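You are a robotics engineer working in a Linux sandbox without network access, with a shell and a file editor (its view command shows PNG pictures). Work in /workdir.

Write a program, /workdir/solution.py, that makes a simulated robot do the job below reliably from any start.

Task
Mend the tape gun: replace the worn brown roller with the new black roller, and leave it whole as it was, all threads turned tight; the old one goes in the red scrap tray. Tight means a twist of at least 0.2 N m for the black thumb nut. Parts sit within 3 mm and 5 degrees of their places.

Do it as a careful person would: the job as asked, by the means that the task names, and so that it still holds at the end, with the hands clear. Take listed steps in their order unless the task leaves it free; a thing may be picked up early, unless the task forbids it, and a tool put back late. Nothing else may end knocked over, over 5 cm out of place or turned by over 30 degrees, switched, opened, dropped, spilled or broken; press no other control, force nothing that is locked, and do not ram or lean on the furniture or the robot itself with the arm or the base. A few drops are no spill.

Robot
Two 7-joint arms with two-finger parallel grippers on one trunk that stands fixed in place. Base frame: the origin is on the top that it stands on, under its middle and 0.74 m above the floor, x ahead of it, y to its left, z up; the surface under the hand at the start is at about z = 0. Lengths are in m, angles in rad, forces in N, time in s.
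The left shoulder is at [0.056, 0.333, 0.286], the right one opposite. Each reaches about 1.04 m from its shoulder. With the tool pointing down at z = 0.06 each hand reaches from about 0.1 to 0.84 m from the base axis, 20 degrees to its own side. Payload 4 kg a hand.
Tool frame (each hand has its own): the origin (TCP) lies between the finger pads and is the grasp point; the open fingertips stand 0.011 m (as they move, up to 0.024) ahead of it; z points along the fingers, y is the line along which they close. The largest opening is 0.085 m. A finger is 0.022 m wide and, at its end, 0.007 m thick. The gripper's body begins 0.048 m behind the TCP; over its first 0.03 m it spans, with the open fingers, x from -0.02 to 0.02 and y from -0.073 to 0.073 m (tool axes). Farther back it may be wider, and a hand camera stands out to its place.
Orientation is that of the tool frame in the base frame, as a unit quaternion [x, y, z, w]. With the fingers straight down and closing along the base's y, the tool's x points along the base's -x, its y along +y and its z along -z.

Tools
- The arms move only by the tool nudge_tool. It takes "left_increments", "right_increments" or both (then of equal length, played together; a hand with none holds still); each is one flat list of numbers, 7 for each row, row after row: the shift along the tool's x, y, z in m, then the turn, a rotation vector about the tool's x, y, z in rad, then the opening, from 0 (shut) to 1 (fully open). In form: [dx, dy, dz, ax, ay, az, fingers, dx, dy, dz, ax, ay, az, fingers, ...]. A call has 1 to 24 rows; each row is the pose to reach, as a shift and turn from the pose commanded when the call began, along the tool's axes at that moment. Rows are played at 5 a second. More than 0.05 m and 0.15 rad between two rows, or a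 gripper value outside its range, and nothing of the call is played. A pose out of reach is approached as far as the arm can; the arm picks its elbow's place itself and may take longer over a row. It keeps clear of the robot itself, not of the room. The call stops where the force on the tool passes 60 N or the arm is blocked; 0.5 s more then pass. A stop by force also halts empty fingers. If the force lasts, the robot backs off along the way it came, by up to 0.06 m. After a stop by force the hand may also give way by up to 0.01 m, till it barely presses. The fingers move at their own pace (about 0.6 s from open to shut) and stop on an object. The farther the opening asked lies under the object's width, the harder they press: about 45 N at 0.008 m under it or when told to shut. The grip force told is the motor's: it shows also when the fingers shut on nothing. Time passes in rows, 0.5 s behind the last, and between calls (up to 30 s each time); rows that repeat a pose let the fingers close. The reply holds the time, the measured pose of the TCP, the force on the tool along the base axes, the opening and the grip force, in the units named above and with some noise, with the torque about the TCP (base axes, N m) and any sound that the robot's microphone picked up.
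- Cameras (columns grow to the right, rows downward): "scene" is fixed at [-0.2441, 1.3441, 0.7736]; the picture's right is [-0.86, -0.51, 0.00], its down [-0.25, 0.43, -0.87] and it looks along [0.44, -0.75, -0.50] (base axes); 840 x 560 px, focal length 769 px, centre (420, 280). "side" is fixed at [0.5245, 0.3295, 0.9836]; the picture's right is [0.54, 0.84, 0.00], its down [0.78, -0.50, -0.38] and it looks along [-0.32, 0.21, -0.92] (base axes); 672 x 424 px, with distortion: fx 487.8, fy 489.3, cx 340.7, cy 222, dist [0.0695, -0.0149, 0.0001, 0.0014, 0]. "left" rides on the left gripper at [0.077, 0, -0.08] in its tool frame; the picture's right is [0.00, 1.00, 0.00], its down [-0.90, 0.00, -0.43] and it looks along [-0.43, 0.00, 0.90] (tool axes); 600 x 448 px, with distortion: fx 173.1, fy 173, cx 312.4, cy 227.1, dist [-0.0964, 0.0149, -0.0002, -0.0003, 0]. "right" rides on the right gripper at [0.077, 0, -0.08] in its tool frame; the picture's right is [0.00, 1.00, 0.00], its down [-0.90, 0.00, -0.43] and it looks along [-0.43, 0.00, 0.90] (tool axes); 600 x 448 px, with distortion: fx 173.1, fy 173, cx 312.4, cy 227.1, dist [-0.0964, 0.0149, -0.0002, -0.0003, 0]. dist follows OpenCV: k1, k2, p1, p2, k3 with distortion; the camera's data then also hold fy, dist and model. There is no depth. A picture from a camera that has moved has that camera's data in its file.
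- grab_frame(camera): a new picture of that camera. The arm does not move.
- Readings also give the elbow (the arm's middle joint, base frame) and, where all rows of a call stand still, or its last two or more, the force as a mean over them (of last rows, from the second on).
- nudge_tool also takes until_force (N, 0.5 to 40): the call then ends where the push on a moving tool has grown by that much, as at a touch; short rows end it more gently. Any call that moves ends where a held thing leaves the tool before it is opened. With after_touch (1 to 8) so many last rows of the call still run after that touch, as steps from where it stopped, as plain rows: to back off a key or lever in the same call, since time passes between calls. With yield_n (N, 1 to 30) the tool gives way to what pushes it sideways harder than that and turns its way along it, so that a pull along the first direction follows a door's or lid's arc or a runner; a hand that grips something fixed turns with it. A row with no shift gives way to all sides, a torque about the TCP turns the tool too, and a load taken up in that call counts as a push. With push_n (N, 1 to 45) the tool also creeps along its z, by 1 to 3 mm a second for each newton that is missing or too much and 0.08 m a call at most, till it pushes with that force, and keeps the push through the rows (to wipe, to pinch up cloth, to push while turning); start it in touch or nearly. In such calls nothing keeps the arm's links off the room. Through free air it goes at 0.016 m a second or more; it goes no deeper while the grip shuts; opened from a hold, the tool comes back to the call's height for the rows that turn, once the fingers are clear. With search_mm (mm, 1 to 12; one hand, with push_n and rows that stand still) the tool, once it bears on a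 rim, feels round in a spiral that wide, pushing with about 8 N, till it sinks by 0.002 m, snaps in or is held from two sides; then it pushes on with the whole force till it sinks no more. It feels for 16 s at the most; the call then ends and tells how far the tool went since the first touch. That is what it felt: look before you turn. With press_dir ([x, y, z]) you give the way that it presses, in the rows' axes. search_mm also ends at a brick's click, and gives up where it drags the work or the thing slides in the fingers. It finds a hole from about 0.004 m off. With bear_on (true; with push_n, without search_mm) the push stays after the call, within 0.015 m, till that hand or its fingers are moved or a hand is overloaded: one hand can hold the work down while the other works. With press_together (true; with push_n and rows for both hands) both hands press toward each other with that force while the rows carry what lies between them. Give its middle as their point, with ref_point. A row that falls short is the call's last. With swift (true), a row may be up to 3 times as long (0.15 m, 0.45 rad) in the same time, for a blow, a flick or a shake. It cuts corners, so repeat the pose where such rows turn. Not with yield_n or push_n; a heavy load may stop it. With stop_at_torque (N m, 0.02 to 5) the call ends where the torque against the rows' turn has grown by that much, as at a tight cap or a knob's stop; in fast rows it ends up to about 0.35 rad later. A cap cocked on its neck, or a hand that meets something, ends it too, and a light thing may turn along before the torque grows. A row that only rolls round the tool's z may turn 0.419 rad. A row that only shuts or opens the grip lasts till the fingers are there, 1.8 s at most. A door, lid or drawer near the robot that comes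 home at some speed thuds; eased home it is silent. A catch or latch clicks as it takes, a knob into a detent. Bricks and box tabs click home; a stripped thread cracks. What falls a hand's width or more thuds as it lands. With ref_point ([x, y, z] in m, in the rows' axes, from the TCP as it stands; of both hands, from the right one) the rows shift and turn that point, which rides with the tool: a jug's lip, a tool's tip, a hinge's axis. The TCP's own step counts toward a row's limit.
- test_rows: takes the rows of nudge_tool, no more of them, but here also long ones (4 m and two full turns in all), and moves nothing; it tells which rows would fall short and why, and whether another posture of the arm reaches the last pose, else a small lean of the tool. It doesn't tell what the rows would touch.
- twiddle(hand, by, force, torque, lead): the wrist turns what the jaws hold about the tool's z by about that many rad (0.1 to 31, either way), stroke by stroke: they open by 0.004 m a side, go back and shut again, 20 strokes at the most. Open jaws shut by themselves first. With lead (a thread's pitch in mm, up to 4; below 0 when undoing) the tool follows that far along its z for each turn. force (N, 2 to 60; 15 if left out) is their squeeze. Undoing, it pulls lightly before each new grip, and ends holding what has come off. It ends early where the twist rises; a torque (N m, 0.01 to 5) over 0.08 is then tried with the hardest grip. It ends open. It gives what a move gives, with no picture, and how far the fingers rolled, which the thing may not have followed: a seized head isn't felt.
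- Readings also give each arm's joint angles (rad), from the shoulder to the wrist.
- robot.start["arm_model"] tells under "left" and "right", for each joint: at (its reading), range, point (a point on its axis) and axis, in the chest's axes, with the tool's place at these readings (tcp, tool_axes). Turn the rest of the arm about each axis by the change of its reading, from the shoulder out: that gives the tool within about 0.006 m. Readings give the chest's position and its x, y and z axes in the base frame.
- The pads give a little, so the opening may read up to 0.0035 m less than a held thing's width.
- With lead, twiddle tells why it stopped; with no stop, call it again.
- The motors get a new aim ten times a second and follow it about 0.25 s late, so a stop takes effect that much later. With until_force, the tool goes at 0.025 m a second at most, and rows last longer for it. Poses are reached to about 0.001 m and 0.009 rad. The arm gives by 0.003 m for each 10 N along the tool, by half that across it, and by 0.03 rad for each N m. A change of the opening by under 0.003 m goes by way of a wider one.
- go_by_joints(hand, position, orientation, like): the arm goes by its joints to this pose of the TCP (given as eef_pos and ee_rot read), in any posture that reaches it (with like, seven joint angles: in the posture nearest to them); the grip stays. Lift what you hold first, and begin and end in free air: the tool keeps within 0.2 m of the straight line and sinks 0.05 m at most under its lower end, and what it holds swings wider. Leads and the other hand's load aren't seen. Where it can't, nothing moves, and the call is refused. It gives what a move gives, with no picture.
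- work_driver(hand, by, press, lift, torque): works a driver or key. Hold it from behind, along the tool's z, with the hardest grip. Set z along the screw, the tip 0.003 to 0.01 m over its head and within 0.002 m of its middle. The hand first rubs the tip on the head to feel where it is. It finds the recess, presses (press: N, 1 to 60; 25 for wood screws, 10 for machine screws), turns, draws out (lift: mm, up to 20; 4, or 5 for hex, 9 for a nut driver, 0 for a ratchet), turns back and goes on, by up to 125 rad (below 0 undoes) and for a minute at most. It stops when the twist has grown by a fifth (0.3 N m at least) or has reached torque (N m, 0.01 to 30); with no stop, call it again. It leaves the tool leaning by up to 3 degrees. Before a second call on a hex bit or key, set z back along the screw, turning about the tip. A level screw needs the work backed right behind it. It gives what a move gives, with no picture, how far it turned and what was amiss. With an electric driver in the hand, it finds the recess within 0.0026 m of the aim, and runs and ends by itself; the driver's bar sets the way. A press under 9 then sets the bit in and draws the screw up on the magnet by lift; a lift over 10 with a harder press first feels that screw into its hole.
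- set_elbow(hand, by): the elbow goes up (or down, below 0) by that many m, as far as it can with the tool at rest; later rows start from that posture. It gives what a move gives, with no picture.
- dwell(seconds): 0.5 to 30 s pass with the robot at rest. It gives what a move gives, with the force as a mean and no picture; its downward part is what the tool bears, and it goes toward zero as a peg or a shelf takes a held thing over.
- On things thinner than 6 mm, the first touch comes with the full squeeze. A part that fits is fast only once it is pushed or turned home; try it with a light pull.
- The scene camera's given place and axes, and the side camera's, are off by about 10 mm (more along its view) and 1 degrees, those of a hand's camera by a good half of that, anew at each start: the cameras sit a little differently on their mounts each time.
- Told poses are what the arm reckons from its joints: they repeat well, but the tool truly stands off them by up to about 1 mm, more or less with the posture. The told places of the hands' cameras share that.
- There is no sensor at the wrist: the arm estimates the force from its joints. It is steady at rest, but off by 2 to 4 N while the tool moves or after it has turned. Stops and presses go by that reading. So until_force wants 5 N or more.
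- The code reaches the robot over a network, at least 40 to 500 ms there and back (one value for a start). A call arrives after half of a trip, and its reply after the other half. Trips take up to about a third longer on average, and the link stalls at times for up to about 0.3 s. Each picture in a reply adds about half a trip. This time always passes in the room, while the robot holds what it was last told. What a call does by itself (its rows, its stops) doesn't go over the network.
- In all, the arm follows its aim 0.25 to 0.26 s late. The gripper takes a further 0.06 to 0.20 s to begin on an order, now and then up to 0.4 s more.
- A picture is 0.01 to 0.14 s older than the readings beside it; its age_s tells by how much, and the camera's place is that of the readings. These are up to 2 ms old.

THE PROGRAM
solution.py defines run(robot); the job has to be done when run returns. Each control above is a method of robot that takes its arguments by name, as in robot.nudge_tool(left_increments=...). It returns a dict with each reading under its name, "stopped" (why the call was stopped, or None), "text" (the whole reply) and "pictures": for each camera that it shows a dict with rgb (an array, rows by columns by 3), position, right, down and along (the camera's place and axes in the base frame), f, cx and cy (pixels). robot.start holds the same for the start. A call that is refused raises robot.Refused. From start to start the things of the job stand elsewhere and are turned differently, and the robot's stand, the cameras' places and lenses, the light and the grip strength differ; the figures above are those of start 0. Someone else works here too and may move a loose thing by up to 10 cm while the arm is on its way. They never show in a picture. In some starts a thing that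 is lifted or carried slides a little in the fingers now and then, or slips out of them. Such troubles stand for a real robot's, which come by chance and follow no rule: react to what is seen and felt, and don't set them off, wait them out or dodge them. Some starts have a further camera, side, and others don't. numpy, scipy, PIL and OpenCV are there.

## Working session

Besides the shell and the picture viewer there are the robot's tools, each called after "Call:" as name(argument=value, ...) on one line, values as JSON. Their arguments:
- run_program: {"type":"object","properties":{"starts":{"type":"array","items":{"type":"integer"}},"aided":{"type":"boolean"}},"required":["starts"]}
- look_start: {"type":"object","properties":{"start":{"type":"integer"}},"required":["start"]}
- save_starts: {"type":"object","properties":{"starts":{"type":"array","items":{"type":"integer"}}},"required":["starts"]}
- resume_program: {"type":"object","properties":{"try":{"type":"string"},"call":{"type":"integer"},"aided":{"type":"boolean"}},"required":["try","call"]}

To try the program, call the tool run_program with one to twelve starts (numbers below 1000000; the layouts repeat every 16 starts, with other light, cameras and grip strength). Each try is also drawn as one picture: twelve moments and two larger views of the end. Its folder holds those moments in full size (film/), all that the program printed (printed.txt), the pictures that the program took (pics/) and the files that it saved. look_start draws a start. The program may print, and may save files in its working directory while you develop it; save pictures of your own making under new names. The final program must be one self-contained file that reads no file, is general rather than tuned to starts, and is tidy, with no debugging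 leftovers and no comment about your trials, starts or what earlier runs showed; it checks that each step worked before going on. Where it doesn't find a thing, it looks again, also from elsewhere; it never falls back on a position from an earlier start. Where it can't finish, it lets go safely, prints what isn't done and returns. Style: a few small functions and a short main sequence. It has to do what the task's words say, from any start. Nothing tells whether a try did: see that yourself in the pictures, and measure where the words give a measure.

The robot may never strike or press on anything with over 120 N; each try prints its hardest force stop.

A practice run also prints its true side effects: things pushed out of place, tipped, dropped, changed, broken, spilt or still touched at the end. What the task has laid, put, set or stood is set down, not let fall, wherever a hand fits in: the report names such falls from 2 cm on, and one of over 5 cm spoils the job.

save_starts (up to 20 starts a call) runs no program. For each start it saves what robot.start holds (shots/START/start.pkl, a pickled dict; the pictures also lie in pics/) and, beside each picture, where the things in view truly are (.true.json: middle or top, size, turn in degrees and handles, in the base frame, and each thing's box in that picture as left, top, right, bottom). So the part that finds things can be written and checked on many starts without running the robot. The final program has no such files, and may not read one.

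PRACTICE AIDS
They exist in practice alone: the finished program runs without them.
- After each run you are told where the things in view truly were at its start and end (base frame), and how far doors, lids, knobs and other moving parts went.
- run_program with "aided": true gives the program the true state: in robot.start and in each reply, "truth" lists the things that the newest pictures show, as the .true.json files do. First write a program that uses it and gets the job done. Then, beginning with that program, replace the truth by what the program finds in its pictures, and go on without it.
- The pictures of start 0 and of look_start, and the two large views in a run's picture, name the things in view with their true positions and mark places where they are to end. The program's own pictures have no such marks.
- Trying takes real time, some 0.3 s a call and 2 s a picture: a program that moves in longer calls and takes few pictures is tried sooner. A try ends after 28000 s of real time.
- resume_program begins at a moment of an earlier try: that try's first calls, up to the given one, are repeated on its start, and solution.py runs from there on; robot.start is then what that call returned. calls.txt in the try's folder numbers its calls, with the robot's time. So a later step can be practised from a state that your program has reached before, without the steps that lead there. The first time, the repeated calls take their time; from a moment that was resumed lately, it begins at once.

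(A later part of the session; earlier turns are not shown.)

```bash
cd /workdir && wc -l src/* && cat src/f_job.py
```

```text
  116 src/a_geometry.py
  107 src/b_things.py
  227 src/c_vision.py
  131 src/d_hand.py
  166 src/e_bench.py
  499 src/f_job.py
 1246 total


# ---------------------------------------------------------------- choosing how to hold things

SLIGHT = np.array([0, 12, -12, 24, -24]) * DEG  # leans of the tool against a part, for fitting it
STEEP = np.array([35, -35, 45, -45]) * DEG  # for standing it up
FLAT_ON = np.array([90, -90, 65, -65, 115, -115]) * DEG  # for moving it as it lies
# The outermost points of the camera, the gripper's body and the wrist, in the tool frame.
BULK = MM * np.array([(x, y * side, z) for side in (1, -1) for x, y, z in (
    (96, 21, -71), (106, 21, -92), (58, 21, -89), (-38, 25, -110),
    (-40, 30, -200), (40, 30, -200), (0, 50, -330))])
PRESS = 23  # N; pressed down like this, the gun bears a twist of about 0.4 N m before it turns
GIVE = 0.35 * MM  # the least that the arm gives for each newton
PITCH = MM
STROKE = 90 * DEG  # the cover's rib leaves the fingers little more room than this round a nut
CLEAR = 39 * MM  # the fingers' opening while they roll back round a nut


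def open_fingers(part):
    """Points on the edges of the hand, in the tool frame, as it comes down round a part."""
    return np.concatenate([np.linspace(*prism.corners[edge[:2]], 9)
                           for prism in gripper(np.eye(4), part.opening, 0).shape for edge in prism.edges])


def easiest(bench, tools, part):
    """Those of the tool poses that the hand should manage, the easiest and clearest first."""
    hand, others, fingers = bench.hand, bench.others(part), open_fingers(part)

    def cramped(tool):
        bulk = apply(tool, BULK)
        return (bulk[:, 2].min() < 0.024 or at_cells(bench.headroom, bulk).min() < 5 * MM
                or any(other.contains(bulk, 8 * MM).any() for other in others))

    def cost(tool):
        touching = sum(other.contains(apply(tool, fingers), 2 * MM).sum() for other in others)
        tried = sum(norm(tool - T) < 0.6 for T in bench.blocked)
        roll = abs(wrap(heading_of(tool) - 0.8 * hand.bearing(tool)))
        return roll + touching + 4 * tried + 2 * cramped(tool) + 4 * abs(tool[2, 1])

    fair = [T for T in tools if T[2, 2] < -0.55 and abs(T[2, 1]) < 0.5 and abs(hand.roll(T)) < 160 * DEG
            and hand.slack(T) > 0 and hand.slack(at_height(T, HIGH)) > -8 * MM]
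    return sorted((T for T in fair if T[2, 2] < -0.85 or not cramped(T)), key=cost)


def turned(part, T):
    """The poses in which the part would stand just as well as at T."""
    return [T @ pose(rz=k * 2 * np.pi / part.symmetry) for k in range(part.symmetry)]


def grips(bench, part, T, leans):
    """Tool poses in the part's frame with which the hand should manage to take it at T."""
    count, fingers = max(part.symmetry, 2), open_fingers(part)
    for lean in leans:
        around = [facing(part.grip, part.turn + k * 2 * np.pi / count, lean) for k in range(count)]
        tools = [T @ grip for grip in around
                 if not part.contains(apply(part.pose @ grip, fingers), -MM).any()]
        yield from (inv(T) @ tool for tool in easiest(bench, tools, part)[:3])


def plans(bench, part, goals, leans):
    """Grips, each with the tool's pose at one of the goals, for which the arm can go the whole way."""
    hand = bench.hand
    for grip in [inv(hand.hold)] if hand.part is part else grips(bench, part, part.pose, leans):
        ends = [tool for goal in goals
                for tool in easiest(bench, [T @ grip for T in turned(part, goal)], part)[:3]]
        if ends and hand.can_reach(part.pose @ grip, bench.vantage()):
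            yield from ((grip, end) for end in ends if hand.can_reach(part.pose @ grip, end, bench.vantage()))


def across(hand, gun_pose):
    """The heading in the gun's frame, along the cover's rib, that suits this hand."""
    return np.copysign(90 * DEG, wrap(hand.bearing(gun_pose) - heading_of(gun_pose)))


def work_slack(bench, hand, T):
    """By how much the hand could do all the work on a gun that stands at T."""
    grips = [(nut, swing) for nut in bench.nuts for swing in (-STROKE / 2, STROKE / 2)] + [(bench.old, 0)]
    tools = [T @ part.seat @ facing(part.grip, across(hand, T) + swing) for part, swing in grips]
    return min(min(hand.slack(tool), hand.slack(at_height(tool, HIGH))) for tool in tools)


def free_spots(bench, hands):
    """Points on the bare bench that these hands reach, the nearest to the gun first."""
    if bench.room is None:
        bench.survey()
    gun = bench.gun.pose
    spots = BENCH[::5, ::5][((bench.room > 0.055) & (bench.headroom > 0.1))[::5, ::5]]
    return [spot for spot in sorted(spots, key=lambda spot: norm(spot - gun[:3, 3]))
            if all(hand.slack(facing(spot + [0, 0, z], heading_of(gun) + turn)) > 0.02
                   for hand in hands for turn in (0, across(hand, gun)) for z in (0.01, HIGH))]


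def free_places(bench, part, attitude, taker):
    """Poses on the bare bench in which the hand can leave the part for the taker."""
    spots, heading = free_spots(bench, {bench.hand, taker}), heading_of(bench.gun.pose)
    for turn in [0] if part.symmetry > 1 and upright(attitude) else [0, 45, -45, 90, -90, 135, -135, 180]:
        local = pose(rz=heading + turn * DEG) @ pose(*-apply(attitude, part.grip)[:2]) @ attitude
        corners = apply(local, part.corners())
        left = [spot for spot in spots if at_cells(bench.room, corners + spot).min() > 18 * MM]
        for _ in range(4):
            yield from (pose(*spot) @ local for spot in left[:1])
            left = [spot for spot in left if norm(spot - left[0]) > 0.08]


# ---------------------------------------------------------------- handling

def reach_for(bench, thing, grip, opening, halts=(30 * MM, 18 * MM)):
    """Brings the open fingers to a grip given in the thing's frame, with a look before each halt."""
    hand = bench.hand
    hand.opening = opening
    hand.travel(thing.pose @ grip)
    for height in halts:
        bench.look(thing)
        hand.move(raised(thing.pose @ grip, height), step=0.02)
    if not hand.move(thing.pose @ grip, step=4 * MM, until_force=8):
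        if hand.pose[2, 3] > (thing.pose @ grip)[2, 3] + 3 * MM:
            bench.blocked.append(thing.pose @ grip)
            raise Trouble(f'the fingers met something at the {thing.name}')


def grasp(hand, part, grip):
    """Closes the fingers on a part, at about the grip given in the part's frame."""
    hand.fingers(part.width - 9 * MM)
    if abs(hand.reading('width') - part.width) > 3 * MM:
        raise Trouble(f'the fingers did not close on the {part.name}')
    x, _, z, _, lean, _ = parts_of(inv(hand.pose) @ part.pose @ grip)
    hand.part, hand.hold = part, pose(x, 0, z, 0, lean, 0) @ inv(grip)


def take(bench, part, grip):
    if part.mounted is None:
        reach_for(bench, part, grip, part.opening)
    else:
        reach_for(bench, bench.gun, part.mounted @ grip, part.opening)
    grasp(bench.hand, part, grip)
    if part.mounted is not None:
        draw_off(bench, part)


def draw_off(bench, part):
    """Draws the held part straight up off its pins, and sees that the gun stays behind."""
    hand, start = bench.hand, bench.hand.pose
    seat, part.mounted = part.mounted, None
    hand.move(raised(start, 8 * MM), step=2 * MM)
    share, T = fit([hand.view()], bench.gun, bench.gun.pose, bench.others(bench.gun),
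                   [3 * MM] * 3 + [2 * DEG] * 3)
    if share > SEEN and (T @ seat)[2, 3] > seat[2, 3] + 3.5 * MM:
        hand.move(start, step=2 * MM, until_force=8)
        hand.let_go()
        part.mounted = seat
        raise Trouble(f'the {part.name} is still fast on the gun')
    hand.move(raised(start, part.rise + 4 * MM), step=5 * MM)


def carry(bench, part, goals, leans):
    """Takes a part to above one of the goals. Returns its pose there; None if the hand can't do it."""
    for grip, end in plans(bench, part, goals, leans):
        if bench.hand.part is not part:
            take(bench, part, grip)
        bench.hand.travel(end)
        return end @ inv(grip)
    return None


def set_down(bench, goal):
    """Lowers the held part till it stands at the goal, lets go, and sees that it stands there."""
    hand, part = bench.hand, bench.hand.part
    tool, bench.room = goal @ inv(hand.hold), None
    hand.move(raised(tool, 50 * MM), step=0.02)
    hand.move(raised(tool, 6 * MM), step=5 * MM, until_force=10)
    hand.move(raised(tool, -5 * MM), step=MM, until_force=5)
    if part.pose[2, 3] > goal[2, 3] + 12 * MM:
        raise Trouble(f'the {part.name} met something on its way down')
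    hand.let_go()
    part.pose = goal
    hand.move(raised(hand.pose, 60 * MM), step=0.015)
    bench.look(part)


def feed(bench, seat):
    """Brings the held part over its pins and starts it on them; seat is in the gun's frame."""
    hand, part = bench.hand, bench.hand.part

    def tool(height):
        return raised(bench.gun.pose @ seat, part.rise + height) @ inv(hand.hold)

    for height in (5 * MM, 2.5 * MM):
        bench.look(bench.gun)
        hand.move(tool(height), step=5 * MM, until_force=10)
    hand.move(tool(0.5 * MM), until_force=10)
    for force in (5, 8):
        hand.move(tool(-5 * MM), step=MM, until_force=force)
        if hand.pose[2, 3] < tool(-3.5 * MM)[2, 3]:
            return True
    hand.feel_round()
    return hand.pose[2, 3] < tool(-3 * MM)[2, 3]


def slide_home(bench, seat):
    """Guides the held part down its pins. True if it got to its seat, or to the start of its thread."""
    hand, part = bench.hand, bench.hand.part
    for force in (6, 8, 10, 15):
        bench.look(bench.gun)
        if norm((part.pose - bench.gun.pose @ seat)[:2, 3]) > 8 * MM:
            break
        home = raised(bench.gun.pose @ seat, part.thread) @ inv(hand.hold)
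        down = raised(hand.pose, home[2, 3] - hand.pose[2, 3] - 1.5 * MM)
        hand.move(down, step=2.5 * MM, until_force=force)
        if hand.pose[2, 3] < home[2, 3] + 2 * MM:
            return True
        if force > 6:
            hand.feel_round()
    return False


def height_on_gun(bench, part):
    """Looks, and returns how far a part on the gun stands above its seat."""
    view = bench.look(bench.gun)
    share, T = fit([view], part, part.pose, bench.others(part), ON_PINS)
    if share < SEEN:
        part.mounted = part.pose = None
        raise Trouble(f'the {part.name} does not show in its place')
    return T[2, 3] - part.seat[2, 3]


def nut_grip(bench, nut, height, way):
    """The tool pose in the gun's frame at which a stroke begins; way is 1 to tighten, -1 to undo."""
    heading = bench.hand.across + way * STROKE / 2
    return raised(nut.seat, np.clip(height, 0, nut.thread)) @ facing(nut.grip, heading)


def begin_stroke(bench, nut, height, way):
    hand = bench.hand
    hand.opening = CLEAR
    tool = bench.gun.pose @ nut_grip(bench, nut, height, way)
    if norm((tool - hand.anchor)[:2, 3]) < 4 * MM:
        tool[:2, 3] = hand.anchor[:2, 3]  # the fingers centre the nut; following it would walk the gun
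    hand.anchor = tool
    hand.move(tool)


def spin(bench, nut, way, goal):
    """Runs a nut along the free part of its thread, stroke by stroke, to a height above its seat."""
    hand = bench.hand
    rolls = [pose(z=(1 + 2 * way) * k * 0.03 * MM, rz=way * k * STROKE / 4) for k in (0, 1, 2, 3, 4, 4)]
    stroke = [(roll, nut.width - 3 * MM) for roll in rolls] + [(roll, CLEAR) for roll in rolls[4::-1]]
    while way * (nut.height - goal) > 0:
        begin_stroke(bench, nut, nut.height, way)
        nut.mounted = raised(nut.mounted, -way * PITCH * STROKE / (2 * np.pi))
        hand.play(stroke)
        if hand.reply['stopped']:
            raise Trouble('the hand was stopped while it turned a thumb nut')
        bench.look(bench.gun)


def wrench(bench, nut, way, tenths=10):
    """Turns a nut, a tenth of a stroke at a time, while pressing the gun onto the bench.
    True if the gun, held like that, turns along with the nut."""
    hand, gun, step = bench.hand, bench.gun, way * STROKE / 10
    begin_stroke(bench, nut, 3.3 * MM, way)
    hand.fingers(0)
    depth, heading, follows = 0, heading_of(gun.pose), False
    for turn in [0] * 3 + [step] * tenths:
        sink = min((PRESS - hand.push()) * GIVE, 25 * MM - depth)
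        depth, before = depth + sink, hand.pose
        hand.play([(pose(z=sink * share, rz=turn * share), 0) for share in (0.5, 1)])
        if turn:
            view, along = hand.view(), pose(*before[:2, 3], rz=-turn) @ pose(*-before[:2, 3]) @ gun.pose
            share, T = max((track([view], bench.whole_gun(), T, []) for T in (gun.pose, along)), key=first)
            bench.note(gun, T)
            follows = way * wrap(heading - heading_of(T)) > 4 * DEG
            if follows or share < SEEN or hand.pose[2, 3] < hand.anchor[2, 3] - 3.5 * MM:
                break
    held = hand.push() > 0.7 * PRESS and hand.pose[2, 3] > hand.anchor[2, 3] - 5 * MM
    hand.play([(pose(z=-depth * share), 0) for share in (0.4, 0.8, 0.8, 0.8)]
              + [(pose(z=-depth * share), CLEAR) for share in (0.8, 1)])
    bench.look(gun)
    return follows and held


def slide_gun(bench, goal):
    """Slides the gun over the bench by its handle."""
    hand, gun = bench.hand, bench.gun
    grip = facing((0.070, -0.086, 0.022), hand.across + 12 * DEG)
    reach_for(bench, gun, grip, 48 * MM, halts=[25 * MM])
    hand.fingers(0.02)
    hand.move(goal @ inv(gun.pose) @ hand.pose, step=5 * MM, until_force=20)
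    hand.let_go()
    hand.move(at_height(hand.pose, HIGH))
    bench.note(gun, goal)
    bench.room = None
    bench.look(gun)


# ---------------------------------------------------------------- the steps of the job

def find_gun(bench):
    """Finds the gun, brings the better hand over it and maps the bench."""
    robot = bench.robot
    views = [View(robot.grab_frame(camera=camera)['pictures'][camera])
             for camera in robot.start['pictures'] if camera in ('scene', 'side')]
    views += [hand.view() for hand in bench.hands]
    found = [c for view in views for c in candidates(view, bench.whole_gun(), [])]
    if not found:
        for hand in bench.hands:
            hand.move(raised(hand.pose, 0.03) @ pose(rz=hand.sign * 20 * DEG))
        raise Trouble('the tape gun is nowhere to be seen')
    _, T = max(found, key=first)
    bench.note(bench.gun, T)
    bench.hands.sort(key=lambda hand: (-min(work_slack(bench, hand, T), 0.01),
                                       norm(hand.shoulder - T[:3, 3])))
    bench.use(bench.hands[0])
    bench.survey()
    bench.place = bench.gun.pose


def slide_into_reach(bench):
    """Slides the gun by the least that gives the hand room to work on it."""
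    gun = bench.gun
    bench.survey(without=[gun] + [part for part in bench.parts if part.mounted is not None])
    room, bench.room = bench.room, None
    outline = bench.whole_gun().corners()
    outline = np.r_[outline, *np.linspace(outline[:8], np.roll(outline[:8], 1, 0), 8)]
    for T in nearby(pose(*gun.pose[:2, 3], rz=heading_of(bench.place)), 0.15):
        way = np.concatenate(np.linspace(apply(gun.pose, outline), apply(T, outline), 6))
        if at_cells(room, way).min() > 5 * MM and work_slack(bench, bench.hand, T) > 8 * MM:
            return slide_gun(bench, T)


def get_ready(bench):
    """Sees to it that the place of each thing is known and that the gun is in easy reach."""
    if bench.place is None:
        find_gun(bench)
    for thing in (*bench.parts, bench.tray):
        if thing.pose is None:
            bench.find(thing)
    if bench.hand.part is None:
        bench.use(bench.hands[0])
    bench.hand.across = across(bench.hand, bench.gun.pose)
    if bench.hand.part is None and work_slack(bench, bench.hand, bench.gun.pose) < -2 * MM:
        slide_into_reach(bench)


def unscrew(bench, nut):
    """Loosens a nut, runs it up its thread, lifts it off with the last stroke and sets it aside."""
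    hand = bench.hand
    if nut.mounted is not None:
        if bench.room is None:
            bench.survey()
        reach_for(bench, bench.gun, nut_grip(bench, nut, nut.height, -1), nut.opening)
        if nut.height == 0 and wrench(bench, nut, -1, tenths=8):
            raise Trouble('a thumb nut does not come loose')
        spin(bench, nut, -1, nut.thread)
        begin_stroke(bench, nut, nut.thread, -1)
        grasp(hand, nut, inv(nut.mounted) @ nut_grip(bench, nut, nut.thread, -1))
        hand.move(hand.pose @ pose(z=-0.3 * MM, rz=-STROKE))
        draw_off(bench, nut)
    set_aside(bench, nut)


def shift(bench, part, taker, lying=False):
    """Stands a part on a free place, or lays it there so that it can be stood up. False if the hand can't."""
    places = list(free_places(bench, part, part.resting(part.pose) if lying else np.eye(4), taker))
    if lying:
        places = [T for T in places if list(grips(bench, part, T, STEEP))]
    goal = carry(bench, part, places, FLAT_ON if lying else [*SLIGHT, *STEEP])
    if goal is not None:
        bench.look_in_hand(bench.hand.view())
        set_down(bench, goal)
    return goal is not None


def set_aside(bench, part, taker=None):
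    """Stands a part on a free place of the bench, with either hand."""
    taker = taker or bench.hands[0]
    for hand in (bench.hand, bench.other_hand(bench.hand))[:1 if bench.hand.part else 2]:
        bench.use(hand)
        if shift(bench, part, taker):
            return
        if not upright(part.pose) and shift(bench, part, hand, lying=True) and shift(bench, part, taker):
            return
    raise Trouble(f'the {part.name} cannot be brought to a free place')


def bring(bench, part, goal):
    """Carries a part to above the goal, by way of the bench if it must be stood up or handed over.
    Returns the turn about its z that it is to have there."""
    there = carry(bench, part, [goal], SLIGHT)
    for hand in bench.hands:
        if there is None:
            set_aside(bench, part, hand)
            bench.use(hand)
            there = carry(bench, part, [goal], SLIGHT)
    if there is None:
        raise Trouble(f'the {part.name} cannot be brought to its place')
    return inv(goal) @ there


def scrap(bench, part):
    """Stands a part in the middle of the red tray."""
    tray, floor = bench.tray, pose(z=4 * MM)
    turn = bring(bench, part, tray.pose @ floor)
    bench.look(tray)
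    set_down(bench, tray.pose @ floor @ turn)


def put_on(bench, part):
    """Puts a part over its pins and down onto its seat; a nut, onto the start of its thread."""
    if part.mounted is None:
        seat = part.seat @ bring(bench, part, bench.gun.pose @ part.seat)
        if not (feed(bench, seat) and slide_home(bench, seat)):
            bench.hand.move(at_height(bench.hand.pose, HIGH), step=5 * MM)
            set_aside(bench, part)
            raise Trouble(f'the {part.name} does not go onto its pins')
        bench.hand.let_go()
        part.mounted = raised(part.seat, part.thread)
        bench.hand.move(at_height(bench.hand.pose, 0.115), step=0.01)
    height = height_on_gun(bench, part)
    if height > part.thread + 4.5 * MM:
        part.mounted = raised(part.seat, height)
        set_aside(bench, part)
        raise Trouble(f'the {part.name} did not sit in its place')


def screw_on(bench, nut):
    """Puts a nut on its stud and runs it down to just short of the cover."""
    put_on(bench, nut)
    reach_for(bench, bench.gun, nut_grip(bench, nut, nut.height, 1), nut.opening)
    spin(bench, nut, 1, MM)
    if height_on_gun(bench, nut) > 4 * MM:
        tighten(bench, nut)  # it has not taken its thread, and needs the pressure for that


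def tighten(bench, nut):
    """Turns a nut till it drags the pressed-down gun round with it."""
    reach_for(bench, bench.gun, nut_grip(bench, nut, 3.3 * MM, 1), nut.opening)
    if not any(wrench(bench, nut, 1) for _ in range(10)):
        raise Trouble('a thumb nut does not get tight')
    nut.mounted = nut.seat
    if height_on_gun(bench, nut) > 4 * MM:
        raise Trouble('a thumb nut has jammed above the cover')


def put_back(bench, gun):
    """Slides the gun back to its place, if the work has shifted it."""
    shift = parts_of(inv(bench.place) @ gun.pose)
    if norm(shift[:3]) > 15 * MM or abs(shift[5]) > 10 * DEG:
        slide_gun(bench, bench.place)


def back_off(bench):
    """Lets go of anything that is not being carried, and rises clear."""
    hand = bench.hand
    if hand:
        if hand.part is None and hand.reading('gripper_force') > 2:
            hand.let_go()
        hand.move(at_height(hand.pose, HIGH), step=0.01)


def withdraw(bench):
    """Lowers whatever the hand still holds till it rests, and lifts the hand well clear of the work."""
    hand = bench.hand
    if hand.part:
        hand.move(raised(hand.pose, -hand.pose[2, 3]), step=3 * MM, until_force=6)
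        hand.let_go()
    hand.travel(bench.vantage())


def attempt(bench, step, *things):
    """Does a step, beginning it again after a trouble. True if it got done."""
    bench.blocked = []
    for _ in range(6):
        try:
            back_off(bench)
            if step not in (put_back, withdraw):
                get_ready(bench)
            step(bench, *things)
            return True
        except Exception as trouble:  # whatever it was, the hand must not be left in the work
            print(f'{step.__name__}: {trouble}')
    return False


def run(robot):
    bench = Bench(robot)
    steps = [(unscrew, nut) for nut in bench.nuts]
    steps += [(set_aside, bench.cover), (set_aside, bench.guard), (scrap, bench.old)]
    steps += [(put_on, part) for part in (bench.new, bench.guard, bench.cover)]
    steps += [(screw_on, nut) for nut in bench.nuts]
    finish = [(tighten, nut) for nut in bench.nuts] + [(put_back, bench.gun)]
    while steps and attempt(bench, *steps[0]):
        steps.pop(0)
    left = steps + finish if steps else [step for step in finish if not attempt(bench, *step)]
    if bench.hand and bench.hand.part:
        attempt(bench, set_aside, bench.hand.part)
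    if bench.hand:
        attempt(bench, withdraw)
    for step, thing in left:
        print(f'Not done: {step.__name__} the {thing.name}'.replace('_', ' '))
```

```bash
cd /workdir && cat src/e_bench.py src/d_hand.py
```

```text
# ---------------------------------------------------------------- what is where on the bench

# Places to look from, in the gun's frame: x, y, the TCP's height and the camera's heading in degrees.
SEARCH_PLACES = ((0.03, -0.06), (0.03, 0.08), (0.03, 0.24), (0.12, 0.12, LOOKOUT, 90),
                 (0.12, -0.1, LOOKOUT, 60), (0.03, -0.25), (0.1, -0.42))
SURVEY_PLACES = ((0.05, 0.15), (0.05, -0.2), (-0.03, -0.02))
CALIBRATION_PLACES = ((0.08, -0.04, 0.28, 90), (0.02, 0.12, 0.22, 10), (0, -0.12, 0.17, 0),
                      (0.13, -0.02, HIGH, 90), (0.07, -0.03, HIGH, 140), (0, -0.02, HIGH, 90))


class Bench:
    def __init__(self, robot):
        self.robot = robot
        self.hands = [Hand(robot, 'left'), Hand(robot, 'right')]  # the one that suits the gun comes first
        self.hand = None  # the one at work
        self.gun, self.tray = tape_gun(), scrap_tray()
        self.nuts, self.cover, self.guard = [thumb_nut(42), thumb_nut(-42)], side_cover(), blue_guard()
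        self.old, self.new = roller('worn roller', 'brown'), roller('new roller', 'black')
        self.parts = [*self.nuts, self.cover, self.guard, self.old, self.new]
        for part in self.parts[:-1]:
            part.mounted = part.seat
        self.place = None  # where the gun stood when it was first touched
        self.headroom = np.ones(BENCH.shape[:2])  # for each cell, how far it is from anything tall
        self.room = None  # and how far from anything at all; None when that is out of date
        self.blocked = []  # tool poses at which the fingers have met something in this step

    def others(self, thing):
        return [t for t in (self.gun, *self.parts) if t is not thing and t.pose is not None]

    def other_hand(self, hand):
        return next(other for other in self.hands if other is not hand)

    def whole_gun(self):
        return Thing(self.gun.name, self.gun.shape + [
            prism.shifted(part.mounted[:3, 3])
            for part in self.parts if part.mounted is not None for prism in part.shape])

    def note(self, thing, T):
        thing.pose = T
        for part in self.parts:
            if part.mounted is not None:
                part.pose = self.gun.pose @ part.mounted

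    def vantage(self, x=0.03, y=0.0, z=LOOKOUT, heading=0):
        """A tool pose in reach near a place in the gun's frame."""
        tool = self.gun.pose @ facing((x, y, z - PAD), heading * DEG)
        return next((T for T in nearby(tool, 0.3) if self.hand.slack(T) > 0.025), tool)

    def unwind(self):
        """Swings the hand back over the gun if the arm's posture bars the straight way there."""
        if not self.hand.can_reach(self.vantage()):
            self.hand.swing(self.vantage())

    def overviews(self, places=SEARCH_PLACES):
        self.unwind()
        for place in places:
            if self.hand.can_reach(self.vantage(*place)):
                self.hand.travel(self.vantage(*place))
                yield self.hand.view()

    def search(self, views, thing):
        """Looks for a thing all over the last view; all the views must bear it out. True if found."""
        model, others = thing, self.others(thing)
        if thing is self.gun:
            model, others = self.whole_gun(), [part for part in others if part.mounted is None]
        for rest in thing.attitudes():
            fits = [(score, *track(views, model, T, others, (10, 5, 3, 2)))
                    for score, T in candidates(views[-1], model, others, rest)
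                    if norm((T - self.gun.pose)[:2, 3]) < (0.55 if rest[2, 3] < PERCH else 0.15)
                    and at_cells(self.headroom, T[None, :3, 3]) > 10 * MM]
            fits = [(score + share, T) for score, share, T in fits if share > (SURE if views[1:] else SEEN)]
            if fits:
                self.note(thing, max(fits, key=first)[1])
                return True
        return False

    def on_its_pins(self, views, part):
        """Looks whether a lost part has dropped onto its own pins. True if so."""
        if part not in self.parts or part is self.new and self.old.mounted is not None:
            return False
        top = raised(self.gun.pose @ part.seat, part.thread)
        share, T = fit(views, part, top, self.others(part), ON_PINS, reaches=(3, 2))
        if share > SURE:
            height = np.clip(T[2, 3] - part.seat[2, 3] - MM, 0, part.thread)
            part.mounted, part.pose = raised(part.seat, height), T
        return share > SURE

    def find(self, thing):
        """Searches for a thing in pairs of views, from one place after another."""
        thing.pose = thing.pose if thing is self.gun else None
        if not any(self.on_its_pins(pair, thing) or self.search(pair, thing)
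                   for pair in pairwise(self.overviews())):
            raise Trouble(f'the {thing.name} is nowhere to be seen')

    def look(self, thing):
        """Measures a thing, and what the hand holds, from where the hand is. Returns the view."""
        view, before = self.hand.view(), thing.pose
        if self.hand.part:
            self.look_in_hand(view)
        share, T = track([view], thing, before, self.others(thing))
        if share < SEEN or norm((T - before)[:3, 3]) > 15 * MM:
            self.room = None
            self.find(thing)
            raise Trouble(f'the {thing.name} was not seen where it had been')
        self.note(thing, T)
        return view

    def look_in_hand(self, view):
        """Measures how the held part sits in the fingers, allowing for a slip if need be."""
        hand, part = self.hand, self.hand.part
        pads = pose(*apply(hand.pose, [0, 0, PAD]), rz=heading_of(hand.pose))
        for slip, reaches in ((1, (4, 2, 2)), (5, (14, 8, 4, 2))):
            spread = slip * 0.6 * MM, 0.8 * MM, slip * 1.5 * MM, 0, slip * 2.5 * DEG, 0
            share, T = fit([view], part, part.pose, self.others(part), spread, pads, reaches=reaches)
            if share > SEEN:
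                part.pose, hand.hold = T, inv(hand.pose) @ T
                return

    def park(self, hand):
        """Swings a hand aside, no nearer to the wall behind the bench than it stood at the start."""
        bearing = hand.bearing(hand.home) + hand.sign * 45 * DEG
        aside = pose(*hand.shoulder[:2], rz=bearing) @ facing((0.45, 0, 0.36), 0)
        rearward = self.gun.pose[:3, 0]
        hand.swing(pose(*rearward * min((hand.home - aside)[:3, 3] @ rearward, 0)) @ aside)

    def use(self, hand):
        """Parks the other hand, swings this one over the gun, and calibrates its camera if need be."""
        if hand is not self.hand:
            self.park(self.other_hand(hand))
            self.hand = hand
            hand.swing(self.vantage())
            hand.fingers(0.036)
        self.unwind()
        if not hand.calibrated:
            self.calibrate(hand)

    def calibrate(self, hand):
        """Fits the gun's pose and the camera's mount to views from all round."""
        hand.mount[:], share = np.eye(4), 0
        views = list(islice((view for view in self.overviews() if self.search([view], self.gun)), 1))
        side = np.sign(across(hand, self.gun.pose))
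        for view in self.overviews(np.multiply(CALIBRATION_PLACES, (1, side, 1, side)) if views else ()):
            views.append(view)
            share, T = fit(views, self.whole_gun(), self.gun.pose, [], FLAT,
                           mount_spread=[5 * MM] * 3 + [0.6 * DEG] * 3, reaches=(12, 8, 4, 2))
            self.note(self.gun, T)
        hand.calibrated = len(views) > 3 and share > SURE
        if not hand.calibrated:
            raise Trouble('the views of the tape gun do not agree')

    def survey(self, without=()):
        """Looks around and maps the bare bench, as it would be without the given things."""
        bare, tall, seen = np.zeros((3, *BENCH.shape[:2]), bool)
        for view in self.overviews(SURVEY_PLACES):
            unknown = view.map['any'] & ~view.cover(self.others(None))
            bare |= broad(unknown & (view.map['bench'] | view.map['brown']), 2)
            bare |= grown(view.cover(without), 4)
            tall |= unknown & ~np.any([view.map[colour] for colour in (*GROUNDS, 'tan', 'black')], 0)
            seen |= view.map['any']
        areas, _ = ndimage.label(broad(~broad((tall | ~seen) & ~bare, 4), 15))
        if not areas.any():
            raise Trouble('the bench cannot be made out')
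        self.headroom = distance_from(areas != np.bincount(areas[areas > 0]).argmax())
        self.room = distance_from(broad(~bare, 1))


# ---------------------------------------------------------------- a hand

HIGH, LOOKOUT = 0.15, 0.33  # heights of the TCP for carrying and for looking around
PAD = 18 * MM  # how far ahead of the TCP a thing is gripped


def facing(point, heading, lean=0.0):
    """The tool gripping a point from above, its camera toward heading and raised by lean."""
    return pose(*point, rz=heading) @ pose(ry=-lean) @ pose(rx=np.pi) @ pose(z=-PAD)


def at_height(T, height):
    return raised(T, max(height - T[2, 3], 0))


class Hand:
    def __init__(self, robot, side):
        self.robot, self.side, self.sign = robot, side, 1 if side == 'left' else -1
        self.shoulder = np.array([0.06, 0.33 * self.sign, 0.286])
        self.reply, self.opening = robot.start, 0.085
        self.home = self.anchor = self.pose  # where it began, and where it last turned a nut
        self.mount, self.calibrated = np.eye(4), False  # how the camera truly sits, against what is told
        self.across = None  # its heading in the gun's frame for the work on the nuts
        self.part, self.hold = None, None  # what it carries, and that part's pose in the tool frame

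    def reading(self, name):
        return self.reply[f'{self.side}_{name}']

    @property
    def pose(self):
        return pose(*self.reading('eef_pos'), *Rotation.from_quat(self.reading('ee_rot')).as_rotvec())

    def view(self):
        picture = self.robot.grab_frame(camera=self.side)['pictures'][self.side]
        return View(picture, self.mount, [gripper(self.pose, self.reading('width'))])

    def bearing(self, T):
        x, y = T[:2, 3] - self.shoulder[:2]
        return np.arctan2(y, x)

    def roll(self, tool):
        """About how far the wrist is rolled from the middle of its range."""
        return wrap(heading_of(tool) - self.bearing(tool))

    def slack(self, tool):
        """By about how much a tool pose is in reach and clear of the other arm and the mast."""
        stretch = norm(apply(tool, [0, 0, -0.3095]) - self.shoulder)
        body = apply(tool, [[0, 0, -0.08], [0.04, 0, -0.1], [0, 0, -0.3]])[:, :2]
        from_arm = norm(body - self.shoulder[:2] * [1, -1], axis=1) - [0.12, 0.13, 0.12]
        from_mast = norm(body, axis=1) - [0.075, 0.1, 0.075]
        return min(stretch - 0.245, 0.725 - stretch, *from_arm, *from_mast)

    def rows(self, steps):
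        numbers = [[*parts_of(step), np.clip(opening / 0.085, 0, 1)] for step, opening in steps]
        return {f'{self.side}_increments': np.ravel(numbers).tolist()}

    def can_reach(self, *tools):
        """Whether the hand could travel to these poses, one after the other."""
        way = [T for start, end in pairwise((self.pose, *tools)) for T in (*self.route(start, end), end)]
        steps = [(inv(self.pose) @ T, 0.04) for T in way]
        return 'fall short' not in self.robot.test_rows(**self.rows(steps))['text']

    def play(self, steps, **options):
        """Plays rows, each a change of pose and an opening, and checks what the hand carries."""
        self.reply = self.robot.nudge_tool(**self.rows(steps), **options)
        self.opening = steps[-1][1]
        part = self.part
        if part:
            part.pose = self.pose @ self.hold
            if self.reading('width') < part.width - 4 * MM:
                self.part = part.pose = None
                raise Trouble(f'the {part.name} slipped out of the fingers')

    def move(self, *targets, step=0.04, **options):
        """Goes straight through the targets. False if a touch that was asked for ended it."""
        for _ in range(6):
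            start = here = self.pose
            path = []
            for index, target in enumerate(targets):
                change = parts_of(inv(here) @ target)
                count = int(max(norm(change[:3]) / step, norm(change[3:]) / 0.14)) + 1
                path += [(index, here @ pose(*change * (k + 1) / count)) for k in range(count)]
                here = target
            self.play([(inv(start) @ T, self.opening) for _, T in path[:24]], **options)
            if 'left the tool' in self.reply['text']:
                continue
            if 'out of reach' in self.reply['text'] or self.reply['stopped'] and not options:
                raise Trouble(f'the {self.side} hand did not get where it was sent')
            if self.reply['stopped'] or len(path) <= 24:
                return not self.reply['stopped']
            targets = targets[path[24][0]:]
        raise Trouble(f'the {self.side} hand makes no headway')

    def route(self, start, end):
        """The way to above a tool pose: over everything on the bench, and round the robot."""
        start, end = at_height(start, HIGH), at_height(end, HIGH)
        middle = (start + end) / 2
        roll = (self.roll(start) + self.roll(end)) / 2
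        halfway = facing(middle[:3, 3] - [0, 0, PAD], self.bearing(middle) + roll, middle[2, 0])
        least = min(self.slack(start), self.slack(end), 0.01) - MM
        return start, next((T for T in nearby(halfway, 0.1) if self.slack(T) > least), halfway), end

    def travel(self, tool):
        self.move(*self.route(self.pose, tool), step=0.025 if self.part else 0.04)

    def swing(self, tool):
        """Goes by the joints, high over the bench, into a plain elbow-up posture."""
        top = at_height(self.pose, 0.38)
        self.move(next((T for T in nearby(top, 0.2) if self.slack(T) > 0), top))
        bearing, turn = -self.sign * self.bearing(tool), -self.sign * heading_of(tool)
        self.reply = self.robot.go_by_joints(
            hand=self.side, position=tool[:3, 3].tolist(),
            orientation=Rotation.from_matrix(tool[:3, :3]).as_quat().tolist(),
            like=[float(bearing), 0.5, 0.0, 1.4, 0.0, 1.2, float(wrap(turn - bearing))])

    def fingers(self, opening):
        self.play([(np.eye(4), opening)])

    def feel_round(self):
        """Presses the held part lightly down and moves it in a spiral till it sinks."""
        self.play([(np.eye(4), self.opening)] * 2, push_n=8, search_mm=3,
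                  press_dir=(-self.pose[2, :3]).tolist())

    def let_go(self):
        self.part = None
        self.fingers(self.reading('width') + 10 * MM)

    def push(self):
        return self.reading('contact_force')[2]
```

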